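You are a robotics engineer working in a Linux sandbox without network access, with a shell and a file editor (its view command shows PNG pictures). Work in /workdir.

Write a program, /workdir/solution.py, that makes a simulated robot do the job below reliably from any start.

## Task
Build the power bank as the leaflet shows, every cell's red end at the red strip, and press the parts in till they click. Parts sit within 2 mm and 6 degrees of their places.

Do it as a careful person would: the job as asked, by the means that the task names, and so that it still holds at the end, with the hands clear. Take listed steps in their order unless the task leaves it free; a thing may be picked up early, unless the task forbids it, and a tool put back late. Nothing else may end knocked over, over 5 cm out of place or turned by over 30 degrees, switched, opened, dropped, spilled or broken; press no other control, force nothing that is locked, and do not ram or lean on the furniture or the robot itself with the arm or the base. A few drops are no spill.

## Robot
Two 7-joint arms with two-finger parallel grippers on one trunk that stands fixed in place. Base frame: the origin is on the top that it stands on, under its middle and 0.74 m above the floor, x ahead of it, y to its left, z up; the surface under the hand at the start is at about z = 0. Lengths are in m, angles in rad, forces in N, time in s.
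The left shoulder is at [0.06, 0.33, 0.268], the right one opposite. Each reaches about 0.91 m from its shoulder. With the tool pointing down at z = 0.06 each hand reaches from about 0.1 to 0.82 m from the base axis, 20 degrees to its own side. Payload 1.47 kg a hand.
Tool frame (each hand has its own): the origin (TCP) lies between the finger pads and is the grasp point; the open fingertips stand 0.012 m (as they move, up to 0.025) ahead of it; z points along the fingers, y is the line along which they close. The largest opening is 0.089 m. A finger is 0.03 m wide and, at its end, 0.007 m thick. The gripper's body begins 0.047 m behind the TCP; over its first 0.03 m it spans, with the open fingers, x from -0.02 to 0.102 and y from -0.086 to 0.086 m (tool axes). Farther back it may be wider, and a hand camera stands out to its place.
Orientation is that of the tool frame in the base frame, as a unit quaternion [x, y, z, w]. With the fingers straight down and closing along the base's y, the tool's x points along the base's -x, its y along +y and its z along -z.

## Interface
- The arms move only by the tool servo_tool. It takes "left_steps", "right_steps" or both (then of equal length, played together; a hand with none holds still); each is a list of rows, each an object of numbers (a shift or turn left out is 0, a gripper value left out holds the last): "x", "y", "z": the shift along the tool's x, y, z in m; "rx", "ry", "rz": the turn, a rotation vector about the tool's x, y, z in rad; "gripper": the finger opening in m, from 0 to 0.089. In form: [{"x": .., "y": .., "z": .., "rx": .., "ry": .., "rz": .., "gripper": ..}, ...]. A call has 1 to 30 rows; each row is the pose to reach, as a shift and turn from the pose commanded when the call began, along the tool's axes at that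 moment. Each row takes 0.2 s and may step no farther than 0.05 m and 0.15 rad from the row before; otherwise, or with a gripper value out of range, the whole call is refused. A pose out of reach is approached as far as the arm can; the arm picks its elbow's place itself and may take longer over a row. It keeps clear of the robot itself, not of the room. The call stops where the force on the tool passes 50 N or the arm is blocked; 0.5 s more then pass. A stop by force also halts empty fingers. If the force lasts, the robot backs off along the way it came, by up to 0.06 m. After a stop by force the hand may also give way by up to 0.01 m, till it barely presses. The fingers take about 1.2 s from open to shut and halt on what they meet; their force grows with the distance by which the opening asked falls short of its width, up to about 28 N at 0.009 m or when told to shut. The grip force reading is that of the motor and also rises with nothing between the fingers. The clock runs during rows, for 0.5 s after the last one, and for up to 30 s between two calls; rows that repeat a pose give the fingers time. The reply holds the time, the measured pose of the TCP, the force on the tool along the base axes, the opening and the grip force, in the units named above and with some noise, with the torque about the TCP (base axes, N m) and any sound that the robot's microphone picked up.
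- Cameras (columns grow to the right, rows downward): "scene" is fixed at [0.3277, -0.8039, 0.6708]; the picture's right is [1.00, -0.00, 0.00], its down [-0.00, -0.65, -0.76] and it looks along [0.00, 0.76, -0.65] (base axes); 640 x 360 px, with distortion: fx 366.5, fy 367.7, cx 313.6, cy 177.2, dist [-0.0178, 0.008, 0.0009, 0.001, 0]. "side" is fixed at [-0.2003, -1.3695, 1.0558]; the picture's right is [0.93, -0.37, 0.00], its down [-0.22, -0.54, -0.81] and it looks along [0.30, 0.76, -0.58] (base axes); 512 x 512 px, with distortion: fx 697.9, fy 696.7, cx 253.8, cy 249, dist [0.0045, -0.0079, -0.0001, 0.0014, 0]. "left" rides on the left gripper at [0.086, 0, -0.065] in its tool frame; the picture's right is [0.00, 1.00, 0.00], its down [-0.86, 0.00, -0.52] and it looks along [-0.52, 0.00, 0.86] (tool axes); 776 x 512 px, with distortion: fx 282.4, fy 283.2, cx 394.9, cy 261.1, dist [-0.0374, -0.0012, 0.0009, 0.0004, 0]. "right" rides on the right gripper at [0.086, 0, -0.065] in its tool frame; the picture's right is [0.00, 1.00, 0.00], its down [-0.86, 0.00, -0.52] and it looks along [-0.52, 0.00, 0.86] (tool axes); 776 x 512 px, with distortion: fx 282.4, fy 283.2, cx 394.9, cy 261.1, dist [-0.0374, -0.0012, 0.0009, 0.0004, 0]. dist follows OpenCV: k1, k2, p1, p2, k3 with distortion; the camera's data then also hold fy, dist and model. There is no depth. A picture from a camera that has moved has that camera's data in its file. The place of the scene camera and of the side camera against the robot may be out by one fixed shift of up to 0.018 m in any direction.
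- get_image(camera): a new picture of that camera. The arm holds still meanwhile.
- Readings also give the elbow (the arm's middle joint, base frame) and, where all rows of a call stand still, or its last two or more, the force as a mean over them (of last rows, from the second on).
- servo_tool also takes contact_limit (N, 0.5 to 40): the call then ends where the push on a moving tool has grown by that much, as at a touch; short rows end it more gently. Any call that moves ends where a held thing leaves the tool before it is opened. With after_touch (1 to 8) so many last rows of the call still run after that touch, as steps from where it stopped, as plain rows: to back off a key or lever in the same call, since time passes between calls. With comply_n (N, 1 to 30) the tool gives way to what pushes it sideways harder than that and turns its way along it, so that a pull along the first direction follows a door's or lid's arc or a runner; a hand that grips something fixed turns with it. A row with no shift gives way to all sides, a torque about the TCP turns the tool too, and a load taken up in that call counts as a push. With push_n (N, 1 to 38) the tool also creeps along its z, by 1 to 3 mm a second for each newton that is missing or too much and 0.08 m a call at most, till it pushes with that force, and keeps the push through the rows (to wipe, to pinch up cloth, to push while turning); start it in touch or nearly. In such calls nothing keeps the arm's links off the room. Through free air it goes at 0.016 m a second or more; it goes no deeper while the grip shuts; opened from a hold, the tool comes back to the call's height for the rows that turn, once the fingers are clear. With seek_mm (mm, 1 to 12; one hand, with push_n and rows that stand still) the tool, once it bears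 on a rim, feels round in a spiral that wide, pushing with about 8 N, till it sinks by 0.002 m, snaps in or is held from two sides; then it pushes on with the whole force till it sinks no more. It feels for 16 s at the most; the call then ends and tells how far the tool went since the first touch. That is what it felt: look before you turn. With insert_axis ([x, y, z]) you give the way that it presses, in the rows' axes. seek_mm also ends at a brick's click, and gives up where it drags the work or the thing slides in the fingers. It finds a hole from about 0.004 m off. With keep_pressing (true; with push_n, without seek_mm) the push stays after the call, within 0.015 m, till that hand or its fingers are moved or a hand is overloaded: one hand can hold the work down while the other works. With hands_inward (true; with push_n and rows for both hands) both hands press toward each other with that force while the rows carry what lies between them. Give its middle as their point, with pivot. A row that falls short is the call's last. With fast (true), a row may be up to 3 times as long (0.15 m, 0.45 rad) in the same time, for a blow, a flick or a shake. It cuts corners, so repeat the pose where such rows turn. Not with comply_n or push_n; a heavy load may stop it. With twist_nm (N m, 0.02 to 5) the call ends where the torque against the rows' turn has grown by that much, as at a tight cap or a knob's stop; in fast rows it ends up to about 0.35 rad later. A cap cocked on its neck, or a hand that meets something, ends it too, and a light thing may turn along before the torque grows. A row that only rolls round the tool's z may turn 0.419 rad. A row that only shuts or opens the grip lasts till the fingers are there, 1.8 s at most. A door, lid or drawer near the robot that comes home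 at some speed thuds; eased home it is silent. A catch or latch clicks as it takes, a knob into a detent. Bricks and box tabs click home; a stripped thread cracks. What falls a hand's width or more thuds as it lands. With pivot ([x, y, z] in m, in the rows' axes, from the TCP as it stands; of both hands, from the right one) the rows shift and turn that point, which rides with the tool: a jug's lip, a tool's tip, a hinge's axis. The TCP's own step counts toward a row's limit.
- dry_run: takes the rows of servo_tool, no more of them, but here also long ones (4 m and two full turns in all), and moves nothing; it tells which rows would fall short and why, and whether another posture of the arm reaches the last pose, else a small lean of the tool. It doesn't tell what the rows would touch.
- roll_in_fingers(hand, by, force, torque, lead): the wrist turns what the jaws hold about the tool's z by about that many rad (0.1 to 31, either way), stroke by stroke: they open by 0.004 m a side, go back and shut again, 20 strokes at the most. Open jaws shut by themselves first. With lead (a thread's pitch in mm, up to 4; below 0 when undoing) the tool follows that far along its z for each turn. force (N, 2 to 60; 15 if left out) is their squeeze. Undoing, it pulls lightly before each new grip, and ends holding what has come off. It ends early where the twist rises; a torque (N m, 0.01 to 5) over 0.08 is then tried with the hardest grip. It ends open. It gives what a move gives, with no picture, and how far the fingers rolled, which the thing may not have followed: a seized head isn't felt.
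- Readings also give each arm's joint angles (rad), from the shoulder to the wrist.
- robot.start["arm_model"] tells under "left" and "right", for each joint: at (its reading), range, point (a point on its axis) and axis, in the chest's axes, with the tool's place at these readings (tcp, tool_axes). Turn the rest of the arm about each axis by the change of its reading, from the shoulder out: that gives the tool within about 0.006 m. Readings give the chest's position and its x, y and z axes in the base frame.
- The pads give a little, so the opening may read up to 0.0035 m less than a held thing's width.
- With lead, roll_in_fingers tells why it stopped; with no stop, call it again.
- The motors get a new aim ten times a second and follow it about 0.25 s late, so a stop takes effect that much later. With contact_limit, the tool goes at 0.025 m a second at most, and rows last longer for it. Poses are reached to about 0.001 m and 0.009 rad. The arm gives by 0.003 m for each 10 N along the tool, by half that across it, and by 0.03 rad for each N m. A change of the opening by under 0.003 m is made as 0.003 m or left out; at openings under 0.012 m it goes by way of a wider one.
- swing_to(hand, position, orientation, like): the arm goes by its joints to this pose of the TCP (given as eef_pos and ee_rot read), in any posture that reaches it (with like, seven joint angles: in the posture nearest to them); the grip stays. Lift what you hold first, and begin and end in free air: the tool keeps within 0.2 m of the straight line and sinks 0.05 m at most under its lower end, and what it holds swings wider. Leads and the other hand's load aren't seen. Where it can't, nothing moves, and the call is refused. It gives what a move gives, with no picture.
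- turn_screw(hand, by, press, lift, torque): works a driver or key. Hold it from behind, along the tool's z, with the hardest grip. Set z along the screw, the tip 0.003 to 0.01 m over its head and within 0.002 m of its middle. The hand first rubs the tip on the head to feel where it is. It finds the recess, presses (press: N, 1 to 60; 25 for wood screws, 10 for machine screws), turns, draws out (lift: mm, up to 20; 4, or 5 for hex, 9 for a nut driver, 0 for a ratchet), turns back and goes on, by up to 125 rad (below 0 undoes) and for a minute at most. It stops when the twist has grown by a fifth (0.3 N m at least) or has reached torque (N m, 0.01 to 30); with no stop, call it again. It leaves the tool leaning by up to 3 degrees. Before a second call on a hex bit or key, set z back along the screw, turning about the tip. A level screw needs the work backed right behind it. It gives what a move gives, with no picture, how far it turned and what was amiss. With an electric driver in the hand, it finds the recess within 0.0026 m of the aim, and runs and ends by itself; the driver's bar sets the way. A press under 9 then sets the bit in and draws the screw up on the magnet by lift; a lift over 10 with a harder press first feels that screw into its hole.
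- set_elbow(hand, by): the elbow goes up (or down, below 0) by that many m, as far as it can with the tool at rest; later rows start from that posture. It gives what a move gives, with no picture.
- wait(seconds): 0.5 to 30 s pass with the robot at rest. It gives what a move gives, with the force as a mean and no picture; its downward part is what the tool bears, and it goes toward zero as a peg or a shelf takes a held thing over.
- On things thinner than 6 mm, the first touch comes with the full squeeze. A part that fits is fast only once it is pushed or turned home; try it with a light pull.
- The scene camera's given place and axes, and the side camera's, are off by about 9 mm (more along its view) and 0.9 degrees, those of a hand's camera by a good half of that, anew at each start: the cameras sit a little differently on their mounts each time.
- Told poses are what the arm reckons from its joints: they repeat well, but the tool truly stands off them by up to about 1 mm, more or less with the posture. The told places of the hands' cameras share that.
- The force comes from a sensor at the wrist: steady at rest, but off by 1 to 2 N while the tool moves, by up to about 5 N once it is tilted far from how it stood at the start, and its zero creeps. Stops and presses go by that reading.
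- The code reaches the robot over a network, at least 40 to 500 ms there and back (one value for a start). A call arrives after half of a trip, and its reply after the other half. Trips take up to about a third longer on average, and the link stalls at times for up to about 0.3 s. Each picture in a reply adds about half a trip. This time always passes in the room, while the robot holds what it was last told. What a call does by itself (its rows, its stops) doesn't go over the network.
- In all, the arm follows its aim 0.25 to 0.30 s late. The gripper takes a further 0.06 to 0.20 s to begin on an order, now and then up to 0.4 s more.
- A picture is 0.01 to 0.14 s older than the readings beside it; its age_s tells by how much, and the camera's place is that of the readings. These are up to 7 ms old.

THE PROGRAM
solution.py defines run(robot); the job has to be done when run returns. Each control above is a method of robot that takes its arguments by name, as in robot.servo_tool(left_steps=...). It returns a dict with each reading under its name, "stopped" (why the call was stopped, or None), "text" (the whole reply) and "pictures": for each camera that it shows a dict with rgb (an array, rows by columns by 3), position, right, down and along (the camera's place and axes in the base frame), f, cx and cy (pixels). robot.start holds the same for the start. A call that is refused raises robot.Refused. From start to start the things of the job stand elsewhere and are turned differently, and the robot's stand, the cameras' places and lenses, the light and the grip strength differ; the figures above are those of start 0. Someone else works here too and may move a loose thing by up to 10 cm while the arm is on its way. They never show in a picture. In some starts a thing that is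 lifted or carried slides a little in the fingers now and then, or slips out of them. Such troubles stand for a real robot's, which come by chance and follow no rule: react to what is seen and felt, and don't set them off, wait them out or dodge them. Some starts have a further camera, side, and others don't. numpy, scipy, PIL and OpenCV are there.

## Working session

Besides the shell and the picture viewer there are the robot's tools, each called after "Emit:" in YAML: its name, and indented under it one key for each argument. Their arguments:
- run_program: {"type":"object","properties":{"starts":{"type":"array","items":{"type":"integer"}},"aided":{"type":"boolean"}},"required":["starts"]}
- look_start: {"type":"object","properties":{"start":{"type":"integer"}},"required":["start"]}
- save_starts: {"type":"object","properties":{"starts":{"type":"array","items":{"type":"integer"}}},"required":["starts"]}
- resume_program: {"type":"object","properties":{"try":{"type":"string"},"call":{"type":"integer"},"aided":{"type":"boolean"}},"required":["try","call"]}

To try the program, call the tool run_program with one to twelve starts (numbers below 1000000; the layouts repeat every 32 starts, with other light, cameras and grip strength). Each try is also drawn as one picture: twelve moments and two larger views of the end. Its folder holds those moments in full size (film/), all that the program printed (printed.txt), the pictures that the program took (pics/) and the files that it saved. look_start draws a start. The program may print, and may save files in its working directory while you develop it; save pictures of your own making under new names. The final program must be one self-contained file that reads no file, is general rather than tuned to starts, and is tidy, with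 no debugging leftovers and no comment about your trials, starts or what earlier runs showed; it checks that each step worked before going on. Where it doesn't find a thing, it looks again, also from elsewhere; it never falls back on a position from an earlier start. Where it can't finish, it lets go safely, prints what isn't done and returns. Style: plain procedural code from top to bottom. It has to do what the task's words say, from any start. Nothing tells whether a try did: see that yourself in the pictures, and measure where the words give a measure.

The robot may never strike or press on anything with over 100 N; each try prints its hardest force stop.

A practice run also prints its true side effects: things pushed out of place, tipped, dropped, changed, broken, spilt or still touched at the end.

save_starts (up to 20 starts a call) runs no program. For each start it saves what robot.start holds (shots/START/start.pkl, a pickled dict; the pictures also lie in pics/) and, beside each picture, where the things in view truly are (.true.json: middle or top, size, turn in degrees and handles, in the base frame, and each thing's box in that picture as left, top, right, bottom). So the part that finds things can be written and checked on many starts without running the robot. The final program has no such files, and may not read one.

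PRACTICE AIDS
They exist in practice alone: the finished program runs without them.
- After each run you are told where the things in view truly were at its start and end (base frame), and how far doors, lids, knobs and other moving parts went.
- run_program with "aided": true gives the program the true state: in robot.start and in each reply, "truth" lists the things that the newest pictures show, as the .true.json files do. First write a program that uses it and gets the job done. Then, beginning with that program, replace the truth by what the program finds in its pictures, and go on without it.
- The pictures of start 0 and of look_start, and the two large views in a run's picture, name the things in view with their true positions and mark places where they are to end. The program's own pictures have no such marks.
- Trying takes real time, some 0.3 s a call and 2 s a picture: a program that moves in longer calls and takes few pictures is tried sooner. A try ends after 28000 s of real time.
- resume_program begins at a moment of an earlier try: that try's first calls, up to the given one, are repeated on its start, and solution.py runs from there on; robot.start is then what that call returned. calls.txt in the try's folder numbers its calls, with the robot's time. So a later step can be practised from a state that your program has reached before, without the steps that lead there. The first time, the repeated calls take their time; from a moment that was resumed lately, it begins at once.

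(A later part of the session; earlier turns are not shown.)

```bash
cd /workdir && ls && ls src && wc src/*.py && cat mkd.sh && cat src/a_head.py src/k_things.py src/b_arm.py
```

```text
__pycache__
ba.py
ba2.py
ba3.py
ba7.pkl
body.py
cellpath.py
col.py
drops.pkl
e1.py
e2.py
e7.pkl
ed.py
faces.py
faces2.py
geo.py
geo2.py
geo3.py
kin.py
kin0.py
kin2.py
lay.py
lib0.py
lib1.py
located.pkl
mk.sh
mkd.sh
mkdrops.py
mkres.py
mont.py
mos.py
off.py
pics
rect.py
rel.pkl
rel.py
runs
sd.py
shots
show.py
slot.py
solution.py
src
src_v1
st.py
start0
t1.py
t10.py
t2.py
t3.py
t4.py
t5.py
t6.py
t7.py
t8.py
t9.py
tf.py
tl.py
tla.sh
tp.py
tq.py
truth.py
undef.py
v
vis.py
a_head.py
b_arm.py
c_see.py
d_case.py
e_fit.py
e_loc.py
f_look.py
g_plan.py
h_work.py
k_things.py
t_data.py
t_drop.py
t_map.py
t_res.py
t_survey.py
t_sw.py
t_x.py
y_dbg.py
    73    257   1845 src/a_head.py
   189    987   8063 src/b_arm.py
   154    960   7574 src/c_see.py
    71    583   4345 src/d_case.py
   103    811   6171 src/e_fit.py
   181   1348  10557 src/e_loc.py
   121    742   6242 src/f_look.py
   211   1709  12863 src/g_plan.py
   379   2132  17846 src/h_work.py
   127   1327   8526 src/k_things.py
    30    129   1786 src/t_data.py
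    26     77   1407 src/t_drop.py
    29    107   1689 src/t_map.py
    13    564   5976 src/t_res.py
    12     53    569 src/t_survey.py
    10     30    582 src/t_sw.py
    15     35    458 src/t_x.py
    65    284   4811 src/y_dbg.py
  1809  12135 101310 total
#!/bin/bash
/workdir/mk.sh a_head.py k_things.py b_arm.py c_see.py d_case.py e_fit.py e_loc.py f_look.py g_plan.py h_work.py y_dbg.py "$@"
"""Builds the power bank kit, guided by the two hand cameras.

Poses are 4 x 4 matrices in the base frame; lengths are in metres unless a name says mm.
"""
import itertools

import cv2
import numpy as np
from scipy.optimize import least_squares
from scipy.spatial.transform import Rotation

MM = 0.001
HANDS = ("left", "right")
SHOULDER = {"left": np.array([0.06, 0.33]), "right": np.array([0.06, -0.33])}
OUTER_SIDE = {"left": 1, "right": -1}
TRAVEL_HEIGHT = 0.11
CARRY_HEIGHT = 0.056

# What the program has learnt so far: readings, camera corrections, places of things.
world = {}


# ---------------------------------------------------------------- poses

def wrap(angle):
    return (angle + np.pi) % (2 * np.pi) - np.pi


def pose(place=(0, 0, 0), turn=(0, 0, 0)):
    result = np.eye(4)
    result[:3, :3] = Rotation.from_rotvec(turn).as_matrix()
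    result[:3, 3] = place
    return result


def flat(x, y, z, yaw):
    return pose((x, y, z), (0, 0, yaw))


def pointing_down(x, y, z, heading):
    """The tool with its fingers down and its camera toward the heading."""
    return flat(x, y, z, heading) @ np.diag([1.0, -1.0, -1.0, 1.0])


def raised(frame, by):
    return pose((0, 0, by)) @ frame


def yaw_of(frame):
    return np.arctan2(frame[1, 0], frame[0, 0])


def turn_of(frame):
    return Rotation.from_matrix(frame[:3, :3]).as_rotvec()


def apply(frame, points):
    return np.asarray(points, float) @ frame[:3, :3].T + frame[:3, 3]


def inverse(frame):
    return np.linalg.inv(frame)


def corners(xs, ys, zs):
    return np.array([(x, y, z) for x in xs for y in ys for z in zs], float)


def distance(first, second):
    """How far apart two poses are; a turn counts as the way of a point 0.2 m from its axis."""
    return np.linalg.norm(np.r_[first[:3, 3] - second[:3, 3], 0.2 * turn_of(inverse(first) @ second)])


# ---------------------------------------------------------------- the things

# Mixtures of red, green and blue in which a part stands out from what is round it.
TINTS = {"light": (1, 0, 0), "shade": (0, -1, 0), "red": (1, -1, 0), "orange": (1, 0, -1), "yellow": (0.5, 0.5, -1),
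         "purple": (1, -0.6, 0), "green": (-0.3, 1, -0.7), "not orange": (-1, 0, 1)}
CELL_RADIUS = 9.2
ALONG_X, ALONG_Y = 0.0, np.pi / 2

# Each thing's frame lies in the middle of its top face (a cell's on its axis); all sizes are in mm.
#   half size, depth, peak: its extent round, below and above the frame;  heights: where the frame may lie at rest
#   top view: painted patches (paint, half size, centre), later ones on top, to be seen that far "below" the frame
#   rims: rectangles (tint, half size, centre) of its top face that hold more of the tint than their surroundings
#   body: painted boxes; the first gives its outline, later ones lie on top, the last has its most telling paint
#   least score, least likeness: how well its top view or its body has to match the pictures
#   alike: how many of ALIKE_TURNS leave its shape the same;  contacts: the side, along y, that has to face the cells
#   grips: (heading of the hand's camera, width, depth of the fingertips, height that they must keep in the case
#           or None where they don't fit into it, drawback)
#   slack: how far it may stop short of where it is let go, and still be in its seat
THINGS = {
    "jig": {
        "half size": (126, 57), "heights": [13], "grain": 3, "least score": 0.2,
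        "top view": [("wood", (126, 57), (0, 0)), ("dark", (110, 42), (0, 0))]},
    "cover": {
        "half size": (110, 42), "depth": 15.5, "peak": 21.5, "heights": [20], "grain": 3, "least score": 0.4,
        "top view": [("orange", (110, 42), (0, 0)), ("", (45, 10), (0, 0)), ("", (9, 13.5), (83.5, 0))],
        "rims": [("orange", (110, 42), (0, 0)), ("not orange", (8.9, 13.9), (83.5, 0))],
        "body": [("orange", (110, 42, 7.75), (0, 0, -7.75)), ("", (45, 16, 0), (0, 0, 0)), ("dark", (36, 7, 0), (0, 0, 21.5)),
                 ("not orange", (8, 13, 0), (83.5, 0, 0)), ("orange", (8, 13, 0), (-83.5, 0, 0))],
        "least likeness": 0.7, "grips": [(ALONG_X, 16, -7.5, 0, 0)], "clicks": True},
    "bar": {
        "half size": (88, 9), "depth": 3, "heights": [17, 5], "grain": 2.5, "least score": 0.45,
        "top view": [("yellow", (88, 9), (0, 0))], "rims": [("yellow", (88, 9), (0, 0))],
        "body": [("yellow", (88, 9, 1.5), (0, 0, -1.5))], "least likeness": 0.7, "alike": 4,
        "grips": [(ALONG_X, 18, 3.5, 34, 0)], "clicks": True},
    "cell": {
        "half size": (9.2, 32.5), "depth": 9.2, "peak": 8.7, "heights": [12], "grain": 2, "least score": 0.36,
        "top view": [("green", (9.2, 32.5), (0, 0)), ("red", (9.2, 4), (0, 28.5))],
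        "body": [("green", (8.8, 32.5, 7), (0, 0, 0)), ("red", (8.8, 4, 7), (0, 28.5, 0)), ("green", (8.8, 24, 7), (0, -4, 0))],
        "least likeness": 0.66, "clicks": True,
        "grips": [(ALONG_X, 65, 3, 33.5, 0), (ALONG_Y, 18.4, 2, None, 0), (ALONG_Y, 18, -2.2, None, 2)]},
    "red strip": {
        "half size": (85, 2), "depth": 17, "heights": [21], "grain": 2, "least score": 0.2,
        "top view": [("red", (85, 2), (0, 0))], "rims": [("red", (85, 2), (0, 0))],
        "body": [("red", (85, 2, 8.5), (0, 0, -8.5))], "least likeness": 0.62, "alike": 4, "contacts": -1,
        "grips": [(ALONG_X, 4, 6, 30.5, 0)]},
    "plate": {
        "half size": (1.5, 29), "depth": 19, "heights": [23], "grain": 2, "least score": 0.2,
        "top view": [("orange", (3, 29), (0, 0))], "below": 8, "rims": [("orange", (1.5, 29), (0, 0))],
        "body": [("orange", (1.5, 29, 9.5), (0, 0, -9.5)), ("not orange", (1.5, 5.5, 2.4), (0, 13, -12.3)),
                 ("not orange", (1.5, 5.5, 2.4), (0, -13, -12.3)), ("orange", (1.5, 29, 3), (0, 0, -3))],
        "least likeness": 0.68, "alike": 2, "grips": [(ALONG_Y, 3, 7, 31.5, 0)]},
    "key": {
        "half size": (10, 2), "depth": 19, "heights": [23], "grain": 1.5, "least score": 0.12,
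        "top view": [("purple", (10, 3), (0, 0))], "below": 6, "rims": [("purple", (10, 2), (0, 0))],
        "body": [("purple", (10, 2, 9.5), (0, 0, -9.5))], "least likeness": 0.6, "alike": 8,
        "grips": [(ALONG_X, 4, 6, 31, 0)]},
    "board": {
        "half size": (14, 25), "depth": 8.5, "peak": 0.7, "heights": [22.5, 10], "grain": 1.5, "least score": 0.28,
        "top view": [("navy", (14, 25), (0, 0)), ("dark", (6, 16), (-7, 0)),
                     ("grey", (6.4, 6.5), (7.6, 12.9)), ("grey", (6.4, 6.5), (7.6, -12.9))],
        "rims": [("light", (6.4, 6.5), (7.6, 12.9)), ("light", (6.4, 6.5), (7.6, -12.9))],
        "body": [("navy", (14, 25, 0.8), (0, 0, -7.7)), ("", (6, 19, 2), (-7, 0, -5)),
                 ("grey", (6.4, 6.5, 3.5), (7.6, 12.9, -3.5)), ("grey", (6.4, 6.5, 3.5), (7.6, -12.9, -3.5)),
                 ("navy", (14, 2, 0), (0, 23, -6.9))],
        "least likeness": 0.52, "grips": [(ALONG_X, 39, 4.5, 0, 0), (ALONG_Y, 28, 7.5, None, 1)], "slack": 2.3, "clicks": True},
    "display": {
        "half size": (9, 14), "depth": 8, "heights": [18, 10], "grain": 1.5, "least score": 0.3,
        "top view": [("grey", (9, 14), (0, 0)), ("green", (9, 2), (0, -12))],
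        "rims": [("light", (9, 14), (0, 0)), ("shade", (7.5, 10.7), (0, 1.2)), ("green", (9, 2.3), (0, -11.8))],
        "body": [("grey", (9, 14, 4), (0, 0, -4)), ("dark", (7.5, 10.5, 0), (0, 1.2, 0)), ("green", (9, 2, 4), (0, -12, -4))],
        "least likeness": 0.62, "grips": [(ALONG_X, 28, 4, 0, 0), (ALONG_Y, 18, 4, None, 0)], "grip shift": 4,
        "slack": 1.6, "clicks": True},
    "white strip": {
        "half size": (85, 2), "depth": 17, "heights": [21], "grain": 2, "least score": 0.18,
        "top view": [("white", (85, 2), (0, 0))], "rims": [("light", (85, 2), (0, 0))],
        "body": [("white", (85, 2, 8.5), (0, 0, -8.5))], "least likeness": 0.66, "alike": 4, "contacts": 1,
        "grips": [(ALONG_X, 4, 6, 30.5, 0)]},
    "lens": {
        "half size": (10, 2), "depth": 19, "heights": [23], "grain": 1.5, "least score": 0.3,
        "top view": [("white", (10, 2), (0, 0))], "rims": [("light", (10, 2), (0, 0))],
        "body": [("white", (10, 2, 9.5), (0, 0, -9.5)), ("", (5.5, 2, 5.5), (0, 0, -9.5)), ("yellow", (1.4, 2, 1.4), (0, 0, -9.5))],
        "least likeness": 0.64, "alike": 8, "grips": [(ALONG_X, 4, 6, 31, 0)]},
}
ALIKE_TURNS = [pose(turn=(0, quarters * np.pi / 2, 0)) @ flat(0, 0, 0, yaw) for quarters in (0, 2, 1, -1) for yaw in (0, np.pi)]

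# The leaflet's steps: each part with the place of its frame in the case's frame, in mm.
BAYS = [-93.0 + 21.4 * k for k in range(8)]
STEPS = ([("red strip", (-18.5, 35.2, 32)), ("white strip", (-18.5, -35.2, 32)), ("board", (86, 0, 23.5)),
          ("display", (84, 0, 32)), ("plate", (105, 0, 34)), ("lens", (86, -37.5, 34)), ("key", (86, 37.5, 34))]
         + [("cell", (x, 0, 24)) for x in BAYS] + [("bar", (-18.5, 0, 36.5)), ("cover", (0, 0, 38.7))])

# The empty case in its jig, alike on both sides of its x axis: blocks (x from, x to, y from, y to, top) in mm.
CASE_BLOCKS = ([(-126, 126, 0, 57, 13), (-108, 108, 0, 40, 15), (-120, -92, 30, 51, 24), (92, 120, 30, 51, 24),
                (-108, 75, 37.5, 40, 30), (-108, -105, 0, 40, 30), (67.5, 70, 0, 40, 30), (-110, -104, 0, 13, 37),
                (66, 71, 0, 13, 37), (74, 78, 34, 41, 35), (94, 98, 34, 41, 35), (102, 108, 27, 32, 35)]
               + [(x + 9.7, x + 11.7, 0, 32, 25) for x in BAYS[:-1]])


def box_corners(name, place):
    thing = THINGS[name]
    x, y = thing["half size"]
    return apply(place, corners((-x, x), (-y, y), (-thing["depth"], CELL_RADIUS * (name == "cell"))) * MM)


def upright(place):
    return place[2, 2] > np.cos(0.07)


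def open_seats(name):
    seats = [pose(np.multiply(place, MM)) for part, place in STEPS if part == name]
    return [seat for seat in seats if not any(np.array_equal(seat, taken) for _, taken in world["built"])]


def forget(part):
    world["loose"] = [other for other in world["loose"] if other is not part]


def on_bench(points, margin):
    """The bench reaches 0.7 m to either side of the jig, and the leaflet stands behind that."""
    aside = np.abs(points[..., 1] - world["jig"][1][1, 3])
    return (aside < 0.7 - margin) & (points[..., 0] < world["front"] + 0.13 + 0.08 * (aside > 0.3) - margin)


def known_things():
    return world["loose"] + [(name, world["case"]["left"] @ seat) for name, seat in world["built"]]


# ---------------------------------------------------------------- arms

def other_hand(hand):
    return HANDS[hand == "left"]


def measured(hand):
    reply = world["reply"]
    return pose(reply[hand + "_eef_pos"], Rotation.from_quat(reply[hand + "_ee_rot"]).as_rotvec())


def opening(hand):
    return world["reply"][hand + "_opening"]


def force_on(hand):
    return np.array(world["reply"][hand + "_wrist_force"])


def tip_reach(gap):
    """How far the fingertips stand ahead of the TCP at this opening."""
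    return np.interp(gap / MM, [0, 8, 20, 30, 40, 60, 75, 89], [24.5, 25.3, 25.3, 25.1, 24.2, 21.2, 17.2, 12.2]) * MM


def rows_for(hand, poses, gap):
    back, rows, turn = inverse(world["aim"][hand]), [], np.zeros(3)
    for goal in poses:
        step = back @ goal
        short = turn_of(step)
        turn = short if np.linalg.norm(short - turn) < np.pi else short * (1 - 2 * np.pi / np.linalg.norm(short))
        rows.append(dict(zip(("x", "y", "z", "rx", "ry", "rz"), map(float, np.r_[step[:3, 3], turn]))))
        if gap is not None:
            rows[-1]["gripper"] = float(gap)
    return {hand + "_steps": rows}


def play(hand, poses, gap=None, **options):
    """Runs the tool through the poses; tells whether it arrived at the last one."""
    for first in range(0, len(poses), 30):
        chunk = poses[first:first + 30]
        reply = world["reply"] = world["robot"].servo_tool(**rows_for(hand, chunk, gap), **options)
        world["clicks"] += reply["text"].count("heard: snap")
        goal, now = chunk[-1], measured(hand)
        miss = np.r_[now[:3, 3] - goal[:3, 3], turn_of(now @ inverse(goal))]
        # Rows count from the commanded pose: small misses are joint steps; large ones and stops have moved that pose.
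        large = (np.abs(miss) > [1.5 * MM] * 3 + [0.015] * 3) | bool(reply["stopped"])
        taken = np.where(large, miss, 0.2 * miss)
        aim = pose(turn=taken[3:]) @ goal
        aim[:3, 3] = goal[:3, 3] + taken[:3]
        world["aim"][hand] = aim
        if opening(hand) > 1.5 * MM or "left the tool" in reply["text"]:
            world["last hold"][hand] = now
        note_move(hand, miss, reply, options)
        if reply["stopped"] or "out of reach" in reply["text"]:
            return False
    return True


def straight(start, goal, step=0.04):
    shift, turn = goal[:3, 3] - start[:3, 3], turn_of(inverse(start) @ goal)
    count = int(max(np.linalg.norm(shift) / step, np.linalg.norm(turn) / 0.13)) + 1
    return [pose(shift * k / count) @ start @ pose(turn=turn * k / count) for k in range(1, count + 1)]


def can_reach(hand, poses):
    few = poses[::-1][::len(poses) // 31 + 1][::-1]
    return "every row is in reach" in world["robot"].dry_run(**rows_for(hand, few, None))["text"]


def move(hand, goal, step=0.04, gap=None, **options):
    return play(hand, straight(world["aim"][hand], goal, step), gap, **options)


def rise(hand, height, step=0.03):
    aim = world["aim"][hand]
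    return aim[2, 3] > height - 0.004 or move(hand, raised(aim, height - aim[2, 3]), step)


def set_fingers(hand, gap):
    play(hand, [world["aim"][hand]], gap)
    return opening(hand)


def to_polar(hand, tool, posture):
    """Radius, bearing, height, heading against the bearing and lean of a tool pose, seen from the shoulder."""
    out = tool[:2, 3] - SHOULDER[hand]
    bearing = np.arctan2(out[1], out[0])
    axis = flat(0, 0, 0, -bearing)[:3, :3] @ tool[:3, 2]
    lean = np.cross([0, 0, -1], axis) / np.sinc(np.arccos(np.clip(-axis[2], -1, 1)) / np.pi)
    twist = yaw_of(pose(turn=-lean) @ flat(0, 0, 0, -bearing) @ tool)
    middle = -2.4 * posture
    return np.array([np.hypot(*out), bearing, tool[2, 3], middle + wrap(twist - middle), lean[0], lean[1]])


def from_polar(hand, radius, bearing, height, twist, lean_aside=0.0, lean_in=0.0):
    place = flat(*SHOULDER[hand], height, bearing) @ pose((radius, 0, 0), (lean_aside, lean_in, 0))
    return place @ pointing_down(0, 0, 0, twist)


def suits(hand, tool, posture):
    """Posture 0 is the usual one; with the wrist flipped to either side (1, -1) the tool gets nearer the arm's foot."""
    radius, bearing, _, twist, _, lean_in = to_polar(hand, tool, posture)
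    if posture == 0:
        return radius + 0.2 * min(lean_in, 0.1) >= 0.23 and abs(twist) <= 2.55
    return radius <= 0.48 and -4.85 <= twist * posture <= 0.15 and abs(bearing - 1.95 * posture) <= 2.6


def posture_for(hand, tools):
    side = 1 if to_polar(hand, tools[0], 0)[3] < 0 else -1
    for posture in (world["posture"][hand], 0, side, -side):
        if all(suits(hand, tool, posture) for tool in tools):
            return posture
    return None


def arc(hand, goal):
    """A way round the arm's own foot that keeps back from the leaflet while the tool turns."""
    start, front = world["aim"][hand], world["front"]
    inner = [pose((min(front - tool[0, 3], 0), 0, 0)) @ tool for tool in (start, goal)]
    first, last = (to_polar(hand, tool, world["posture"][hand]) for tool in inner)
    change = last - first
    length = np.linalg.norm([change[0], change[1] * max(first[0], last[0]), change[2]])
    turn = max(abs(change[1] + change[3]) + np.linalg.norm(change[4:]), abs(change[1]))
    count = int(max(length / 0.034, turn / 0.12)) + 1
    poses = straight(start, inner[0], 0.03)
    for k in range(1, count + 1):
        point = first + change * k / count
        point[0] = min(point[0], (front - SHOULDER[hand][0]) / max(np.cos(point[1]), 0.1))
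        poses += straight(poses[-1], from_polar(hand, *point), 0.045)
    return poses + straight(poses[-1], goal, 0.03)


def way_to(hand, goal):
    return straight(world["aim"][hand], goal, 0.03) if distance(world["aim"][hand], goal) < 0.11 else arc(hand, goal)


def swing(hand, tool, posture):
    _, bearing, _, twist, _, _ = to_polar(hand, tool, posture)
    if posture == 0:
        like = np.array([bearing, -0.5, 0, 2.4, 0, 1.0, -twist])
    else:
        like = np.array([bearing - 1.95 * posture, 0.37, 2.27 * posture, 2.05, 2.6 * posture, -0.89, -2.6 * posture - twist])
    like[::2] *= -OUTER_SIDE[hand]
    world["reply"] = world["robot"].swing_to(
        hand=hand, position=tool[:3, 3].tolist(), like=like.tolist(),
        orientation=Rotation.from_matrix(tool[:3, :3]).as_quat().tolist())
    world["aim"][hand], world["posture"][hand] = tool, posture
    note_swing(hand, like, tool)


def change_posture(hand, posture):
    station = from_polar(hand, 0.40, 0.7 * OUTER_SIDE[hand], 0.30, 0.0, lean_in=-0.5)
    play(hand, arc(hand, station))
    if posture and world["posture"][hand]:
        swing(hand, station, 0)
    swing(hand, station, posture)


def park(hand):
    if not world["parked"][hand]:
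        rise(hand, TRAVEL_HEIGHT)
        play(hand, arc(hand, from_polar(hand, 0.36, 1.45 * OUTER_SIDE[hand], 0.22, 0.0, lean_in=0.35)))
        world["parked"][hand] = True


def travel(hand, goal, gap=None, posture=None):
    """Takes the empty hand over the things on the table to a pose above them; tells whether it got there."""
    park(other_hand(hand))
    world["parked"][hand] = False
    if posture is None:
        posture = posture_for(hand, [goal]) or 0
    rise(hand, min(TRAVEL_HEIGHT, goal[2, 3]))
    if posture == world["posture"][hand] and can_reach(hand, way_to(hand, goal)):
        return play(hand, way_to(hand, goal), gap)
    rise(hand, TRAVEL_HEIGHT)
    change_posture(hand, posture)
    return can_reach(hand, arc(hand, goal)) and play(hand, arc(hand, goal), gap)


def start_up(robot):
    world.update({"robot": robot, "reply": robot.start, "clicks": 0, "front": 0.40, "located": None, "unmeasured": False,
                  "mount": {hand: np.zeros(6) for hand in HANDS}})
    world.update({key: {} for key in ("aim", "posture", "parked", "case", "sighted", "last hold", "last place", "holds")})
    world.update({key: [] for key in ("loose", "built", "refused", "ruled out")})
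    for hand in HANDS:
        swing(hand, from_polar(hand, 0.33, 0.3 * OUTER_SIDE[hand], 0.32, 0.0), 0)
        world["parked"][hand] = False
```

```bash
cd /workdir && cat src/h_work.py
```

```text
# ---------------------------------------------------------------- handling a part

def holding(plan):
    width = plan["hold"]["width"]
    return abs(opening(plan["hand"]) - width) < min(max(width / 2, 2 * MM), 3 * MM)


def carried_over(plan, tool):
    """The pose above this one at which the held part clears the things on the table."""
    return raised(tool, CARRY_HEIGHT - box_corners(plan["part"][0], tool @ plan["held"])[:, 2].min())


def carry(plan, goal):
    """Takes the held part to a pose above the things; tells whether it arrived there."""
    hand = plan["hand"]
    if not (rise(hand, carried_over(plan, world["aim"][hand])[2, 3], 0.02) and holding(plan)):
        return False
    return play(hand, way_to(hand, goal)) and holding(plan)


def sight_case(plan, view, least_marks, held=()):
    """Renews the case's place from this picture, as the arm's own errors change with its pose."""
    hand, clear = plan["hand"], unhidden(view)
    case = world["case"][hand]
    for name, place in [*held] + [(name, case @ seat) for name, seat in world["built"] if name in ("cell", "bar")]:
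        blot(clear, view, box_corners(name, place))
    seen, numbers, _ = fit_case(view, case, 0.002, clear)
    note_case(plan, seen, numbers)
    if len(numbers) >= least_marks and distance(seen, case) < 4 * MM:
        world["case"][hand] = flat(*seen[:2, 3], 0, yaw_of(seen))


def look_at_seat(plan):
    hand = plan["hand"]
    if travel(hand, carried_over(plan, plan["seated"]), 0.089, plan["posture"]):
        sight_case(plan, take_view(hand), 3)
        world["sighted"][hand] = (plan["posture"], plan["seated"])
    else:
        world["refused"].append((hand, plan["posture"], plan["seated"]))


def look_at_part(plan):
    """Brings the hand over the part and looks at it, from two places unless it was seen all round just now."""
    hand, hover, (name, place) = plan["hand"], plan["hover"], plan["part"]
    asides = [hover @ pose(shift) for shift in ((-0.07, 0, 0), (0, 0.06, 0), (0, -0.06, 0))]
    asides = [aside for aside in asides if awkwardness(hand, aside, 0.02) < 0.25 + awkwardness(hand, hover, 0.02)
              and suits(hand, aside, plan["posture"])]
    located, views = plan["part"] is world["located"], []
    for spot in [hover] if located else asides[:1] + [hover]:
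        arrived = travel(hand, spot, max(plan["gap"], 0.06), plan["posture"])
        if arrived:
            views.append(take_view(hand))
    if not arrived:
        world["refused"].append((hand, plan["posture"], plan["tool"]))
        return False
    if is_at(name, views, place) if located else look_closely(name, views, place):
        return True
    forget(plan["part"])
    if not look_round(name, place):
        world["ruled out"].append(plan["part"])
    return False


def approach(plan):
    near, close = (plan["tool"] @ pose((0, 0, -back)) for back in (0.045, 0.004))
    last = straight(close, plan["tool"] @ pose((0, 0, 0.003 * plan["hold"]["thin"])), 0.0015)
    return straight(world["aim"][plan["hand"]], near, 0.02), straight(near, close, 0.005) + last


def prepare(name, seat):
    """Chooses a part and a grasp, checks both on the spot and leaves the hand over it; gives that plan, or None."""
    searches, seen = 0, False
    for _ in range(40):
        plan = choose_grasp(name, seat)
        note_plan(name, plan)
        if plan is None:
            if searches == 3:
                return None
            search_again(name, searches)
            searches, seen = searches + 1, False
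            continue
        hand = plan["hand"]
        posture, sighted = world["sighted"].get(hand, (None, None))
        if plan["direct"] and name != "cell" and (posture != plan["posture"] or distance(sighted, plan["seated"]) > 0.04):
            look_at_seat(plan)
        elif not seen or distance(plan["hover"], world["aim"][hand]) > 0.035 or plan["posture"] != world["posture"][hand]:
            seen = look_at_part(plan)
        elif can_reach(hand, sum(approach(plan), [])):
            return plan
        else:
            note("  no reach")
            world["refused"].append((hand, plan["posture"], plan["tool"]))
    return None


def close_on(plan):
    """Moves the open fingers in and shuts them on the part; tells whether they hold it."""
    hand, tool, hold = plan["hand"], plan["tool"], plan["hold"]
    down, last = approach(plan)
    set_fingers(hand, plan["gap"])
    touched = play(hand, down) and not play(hand, last, contact_limit=4)
    short = apply(inverse(measured(hand)), tool[:3, 3])
    note("  short", short * 1000, touched)
    if np.linalg.norm(short) < (3.5 if hold["thin"] else 2.5) * MM:
        if touched:
            move(hand, measured(hand) @ pose((0, 0, tip_reach(plan["gap"]) - tip_reach(hold["width"]))))
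        set_fingers(hand, 0)
        plan["held"] = pose(apply(inverse(measured(hand)), tool[:3, 3]) * (1, 0, not (touched and hold["thin"]))) @ plan["held"]
    if not holding(plan):
        world["refused"].append((hand, plan["posture"], tool))
        let_go(plan)
    return holding(plan)


def let_go(plan, gap=None):
    hand = plan["hand"]
    set_fingers(hand, gap or plan["gap"])
    move(hand, world["aim"][hand] @ pose((0, 0, -0.035)), 0.008)


def is_mistaken(plan):
    """The lens and the key are only 1 mm longer than high: after a fall the fingers tell which way they lie."""
    name, width = plan["part"][0], plan["hold"]["width"]
    if not world["unmeasured"] or width < 18 * MM:
        return False
    world["unmeasured"] = False
    note("  measured", "%.2f" % (opening(plan["hand"]) / MM), "for", width)
    if (opening(plan["hand"]) > 19.45 * MM) == (width > 19.5 * MM):
        return False
    place = way_round(name, measured(plan["hand"]) @ plan["held"], [], world["last place"][name], ALIKE_TURNS[4:])
    world["located"] = (name, place)
    world["loose"].append(world["located"])
    let_go(plan)
    return True


def lift(plan):
    hand = plan["hand"]
    if not (move(hand, raised(world["aim"][hand], 0.03), 0.006) and holding(plan)):
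        return False
    return move(hand, hover_over(hand, carried_over(plan, world["aim"][hand]), 0), 0.015) and holding(plan)


def hand_over(plan):
    """Passes a part that lay on its side or back to the other hand, which takes it from above; tells whether that worked."""
    giver, taker, second = plan["hand"], other_hand(plan["hand"]), plan["hold"]["second"][1]
    if world["posture"][taker]:
        change_posture(taker, 0)
        world["parked"][taker] = False
        park(taker)
    behind = pose((0, 0, -0.07))
    meeting = next((tools for tools in meeting_poses(plan, second)[:12] if can_reach(giver, arc(giver, tools[0]))
                    and can_reach(taker, arc(taker, tools[1] @ behind) + [tools[1]])), None)
    note("  meeting", meeting and [to_polar(h, t, 0) for h, t in zip((giver, taker), meeting)])
    if meeting is None or not (rise(giver, meeting[0][2, 3] + 0.03, 0.02) and carry(plan, meeting[0])):
        return False
    tool = measured(giver) @ plan["held"] @ second["grasp"]
    taking = dict(plan, hand=taker, posture=0, hold=dict(second, thin=False), tool=tool, held=inverse(second["grasp"]),
                  gap=second["width"] + 2 * FINGER_PLAY)
    world["parked"][taker] = False
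    taken = play(taker, arc(taker, tool @ behind), taking["gap"]) and holding(plan) and close_on(taking)
    note_handover(plan, taking, taken)
    if taken:
        let_go(plan)
        plan.update(taking)
    leaving = other_hand(plan["hand"])
    move(leaving, world["aim"][leaving] @ behind, 0.02)
    park(leaving)
    return taken and holding(plan)


def check_hold(plan):
    """From one picture over the seat: how the part lies in the fingers, and where the case stands."""
    hand, name, view = plan["hand"], plan["part"][0], take_view(plan["hand"])
    tool, guess = view["tool"], view["tool"] @ plan["held"]
    if name == "cell":
        reds = share_of("red", sample(colours_of(view), project(view, apply(guess, grid(flat(0, 0, 6, 0), (4, 30), 2) * MM))))
        if reds[:4].mean() > reds[-4:].mean() + 0.3:
            note("  reversed cell")
            plan["held"] = plan["held"] @ flat(0, 0, 0, np.pi)
            return False
    pitch = 1e-5 if name == "cell" else 0.015
    lengthwise = 1.5 if plan["part"] is world["located"] else 0.4 if THINGS[name]["half size"][0] > 80 else 0.9
    search, doubt = [5 * MM, 0, 3 * MM, 0, 3 * pitch, 0], np.array([lengthwise * MM, 0.4 * MM, 1.5 * MM, 0.003, pitch, 0.005])
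    place, support = fit_edges(name, [view], guess, tool @ pose((0, 0, 0.022)), search, doubt, 0)
    note_held(plan, inverse(tool) @ place, support)
    if support > 0.7:
        # The fingers centre the part; where it seems to lie aside, the camera does.
        plan["held"] = inverse(tool) @ place
        world["mount"][hand][0] -= plan["held"][1, 3] * (name not in ("cell", "cover"))
        plan["held"][1, 3] = 0
    sight_case(plan, view, 3 if name == "cell" else 8, [(name, guess)])
    return True


def lower(plan, goal, limit=4):
    """Lowers the held part gently till it meets something; gives how far above the goal it has stopped, in mm."""
    hand = plan["hand"]
    move(hand, raised(world["aim"][hand], goal[2, 3] - world["aim"][hand][2, 3]), 0.002, contact_limit=limit)
    note_in(plan, (measured(hand)[2, 3] - goal[2, 3]) / MM)
    return (measured(hand)[2, 3] - goal[2, 3]) / MM


def push(hand, forces):
    """Pushes harder and harder till the part clicks."""
    for force in forces:
        if not world["clicks"]:
            play(hand, [world["aim"][hand]] * 3, push_n=force)
            note("  push", force, world["clicks"], "%.1f" % (measured(hand)[2, 3] / MM))


def feel_way_in(plan, entry, goal):
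    """Lowers the part into its seat; where it meets something, tries again a little aside of where it got deepest."""
    hand, axes = plan["hand"], world["case"][plan["hand"]][:3, :2]
    pattern = [(0, 0.7), (0, -0.7), (0.9, 0), (-0.9, 0), (0, 1.4), (0, -1.4), (1.8, 0), (-1.8, 0)]
    offsets, least = [np.zeros(2)], np.inf
    while offsets:
        offset = offsets.pop(0)
        if not (move(hand, pose(axes @ offset * MM) @ entry, 0.015) and holding(plan)):
            return False
        above = lower(plan, goal)
        if not holding(plan):
            return False
        if plan["hold"]["rim"] == 0 and above < 3:
            push(hand, (16, 24))
        if world["clicks"] or above < THINGS[plan["part"][0]].get("slack", 2.8):
            return True
        if above < least - 3:
            offsets, least = list(offset + pattern), above
        rise(hand, entry[2, 3] + 0.002, 0.008)
    return False


def lead_strip_in(plan, seated, goal):
    """A strip has hardly any play. One corner goes in first and feels for the wall and the slot's end;
    the strip is then laid level along the wall and drawn off it, till both ends drop into their pockets."""
    hand, case = plan["hand"], world["case"][plan["hand"]]
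    along, outward = case[:3, 0] * MM, -THINGS[plan["part"][0]]["contacts"] * case[:3, 1] * MM
    tipping = lambda: world["reply"][hand + "_ft_torque"] @ case[:3, 1]
    corner = plan["held"] @ pose((85 * MM, 0, -13 * MM))
    dip = corner @ pose(turn=(0, 0.08, 0)) @ inverse(corner)
    start, free = pose(-4 * along - 1.5 * outward) @ seated @ dip, tipping()
    move(hand, raised(start, 0.026), 0.015)
    for height, way, reach, limit in ((seated[2, 3] + 11.5 * MM, outward, 7, 2.5), (goal[2, 3] + 0.5 * MM, along, 10, 4)):
        sunk = holding(plan) and lower(plan, raised(start, height - seated[2, 3]), 5) < 2
        if not sunk or move(hand, pose(reach * way) @ world["aim"][hand], 0.0006, contact_limit=limit):
            return False
        note_wall(plan)
    level = pose(0.8 * along) @ world["aim"][hand] @ inverse(dip)
    poses = straight(world["aim"][hand], pose(0.7 * outward) @ level, 0.001)
    poses += [pose(-off * outward) @ level for off in np.arange(-0.4, 2.7, 0.3)]
    done = holding(plan) and play(hand, poses + [pose(-0.7 * along - 0.9 * outward) @ level] * 3)
    note_wall(plan)
    note("  tipping %.2f" % (tipping() - free))
    return done and holding(plan) and tipping() - free < 0.17


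def put_in(plan, seat):
    """Takes the held part to its seat, lowers it and lets go; tells whether it went in."""
    hand, name, hold = plan["hand"], plan["part"][0], plan["hold"]
    note_seat(plan, seat)
    for _ in range(3):
        if not (carry(plan, carried_over(plan, world["case"][hand] @ seat @ inverse(plan["held"]))) and check_hold(plan)):
            return False
        seated = world["case"][hand] @ seat @ inverse(plan["held"])
        goal = raised(seated, max(hold["rim"] * MM - lowest_fingertip(seated, hold["width"]), 0.5 * MM))
        entry = raised(seated, (40 + THINGS[name]["depth"]) * MM - seat[2, 3])
        entry = raised(entry, max(goal[2, 3] + 4 * MM - entry[2, 3], 0))
        if lead_strip_in(plan, seated, goal) if "strip" in name else feel_way_in(plan, entry, goal):
            set_fingers(hand, hold["width"] + (0.007 if name in ("board", "display") else 0.01))
            rise(hand, entry[2, 3] + 0.012, 0.008)
            return True
    return False


def set_down(plan, spots):
    """Sets the held part down at the first of these poses that the arm reaches; tells whether it did."""
    hand = plan["hand"]
    goals = [spot @ inverse(plan["held"]) for spot in spots]
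    goal = next((goal for goal in goals if can_reach(hand, way_to(hand, carried_over(plan, goal)) + [goal])), None)
    note("  set down", goal if goal is None else goal[:3, 3] * 1000)
    if goal is None or not (carry(plan, carried_over(plan, goal)) and move(hand, raised(goal, 0.035), 0.015) and holding(plan)):
        return False
    if move(hand, raised(goal, 0.007), 0.004, contact_limit=3):
        move(hand, raised(goal, -0.006), 0.001, contact_limit=2)
    placed = holding(plan)
    let_go(plan)
    return placed


def press_home(hand, name, seat):
    """Feels with shut fingers whether the part is down in its seat, and presses it till it clicks."""
    thing = THINGS[name]
    top = apply(world["case"][hand] @ seat, (thing.get("grip shift", 0) * MM, 0, thing.get("peak", 0) * MM + tip_reach(0)))
    heading = yaw_of(world["case"][hand]) + (ALONG_Y if name in ("cell", "plate") else ALONG_X)
    tool = min((pointing_down(*top, heading + flip) for flip in (0, np.pi)),
               key=lambda tool: awkwardness(hand, tool) + distance(tool, world["aim"][hand]))
    above = raised(tool, 0.035)
    if not (travel(hand, above) or travel(hand, above, posture=0)):
        return False
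    set_fingers(hand, 0)
    move(hand, raised(tool, 0.012), 0.015)
    touched = not move(hand, raised(tool, -0.005), 0.002, contact_limit=3)
    proud = measured(hand)[2, 3] - tool[2, 3]
    note("  press", name, touched, "proud %.1f" % (proud / MM))
    if touched and proud < 4 * MM:
        push(hand, (14, 22, 30) if thing.get("clicks") else (10,))
    flush = touched and abs(measured(hand)[2, 3] - tool[2, 3]) < 3.5 * MM and abs(proud) < 2.5 * MM
    move(hand, raised(tool, max(TRAVEL_HEIGHT - tool[2, 3], 0.04)), 0.02)
    note_after(hand, name, seat)
    return world["clicks"] > 0 if thing.get("clicks") else flush


# ---------------------------------------------------------------- the job

def seat_under(name, place):
    """The open seat in which the part lies, the right way round; or None."""
    for seat in open_seats(name):
        off = inverse(world["case"]["left"] @ seat) @ place
        if np.abs(off[:2, 3]).max() < 3 * MM and off[2, 3] < 5 * MM and off[1, 1] > 0.99 and off[2, 2] > 0.99:
            return seat
    return None


def build_in(name):
    """Puts such a part into an open seat and presses it home; gives that seat, or None."""
    world.update(clicks=0, refused=[], unmeasured=False)
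    world["ruled out"] = []
    for _ in range(10):
        seat = open_seats(name)[0]
        plan = prepare(name, seat)
        if plan is None:
            return None
        forget(plan["part"])
        gripped, placed = close_on(plan), False
        if gripped and is_mistaken(plan):
            continue
        from_above = gripped and lift(plan) and (plan["hold"]["grasp"][2, 2] < -0.8 or hand_over(plan))
        before = None if gripped else plan["part"][1]
        if from_above and plan["direct"] and put_in(plan, seat):
            if world["clicks"] or press_home(plan["hand"], name, seat):
                return seat
            before = world["case"][plan["hand"]] @ seat
        elif holding(plan):
            placed = from_above and set_down(plan, free_spots(plan)[:40:4])
            if holding(plan):
                world["refused"].append((plan["hand"], plan["posture"], plan["tool"]))
                set_down(plan, [plan["part"][1]])
            if holding(plan):
                return None
        if before is None:
            before = world["last hold"][plan["hand"]] @ plan["held"]
        note("  look round", "placed" if placed else "LOST", before[:3, 3] * 1000)
        rise(plan["hand"], TRAVEL_HEIGHT)
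        if look_round(name, before):
            world["unmeasured"] &= not (placed and upright(world["located"][1]))
            seat = seat_under(*world["located"])
            if seat is not None and (world["clicks"] or press_home(plan["hand"], name, seat)):
                world["loose"].pop()
                return seat
    return None


def run(robot):
    start_up(robot)
    if not find_case():
        print("Not done: I could not find the case.")
        return
    find_loose_parts()
    for name, _ in STEPS:
        seat = build_in(name)
        if seat is None:
            print("Not done: the", name, "and the steps after it.")
            break
        world["built"].append((name, seat))
    for hand in HANDS:
        park(hand)
```

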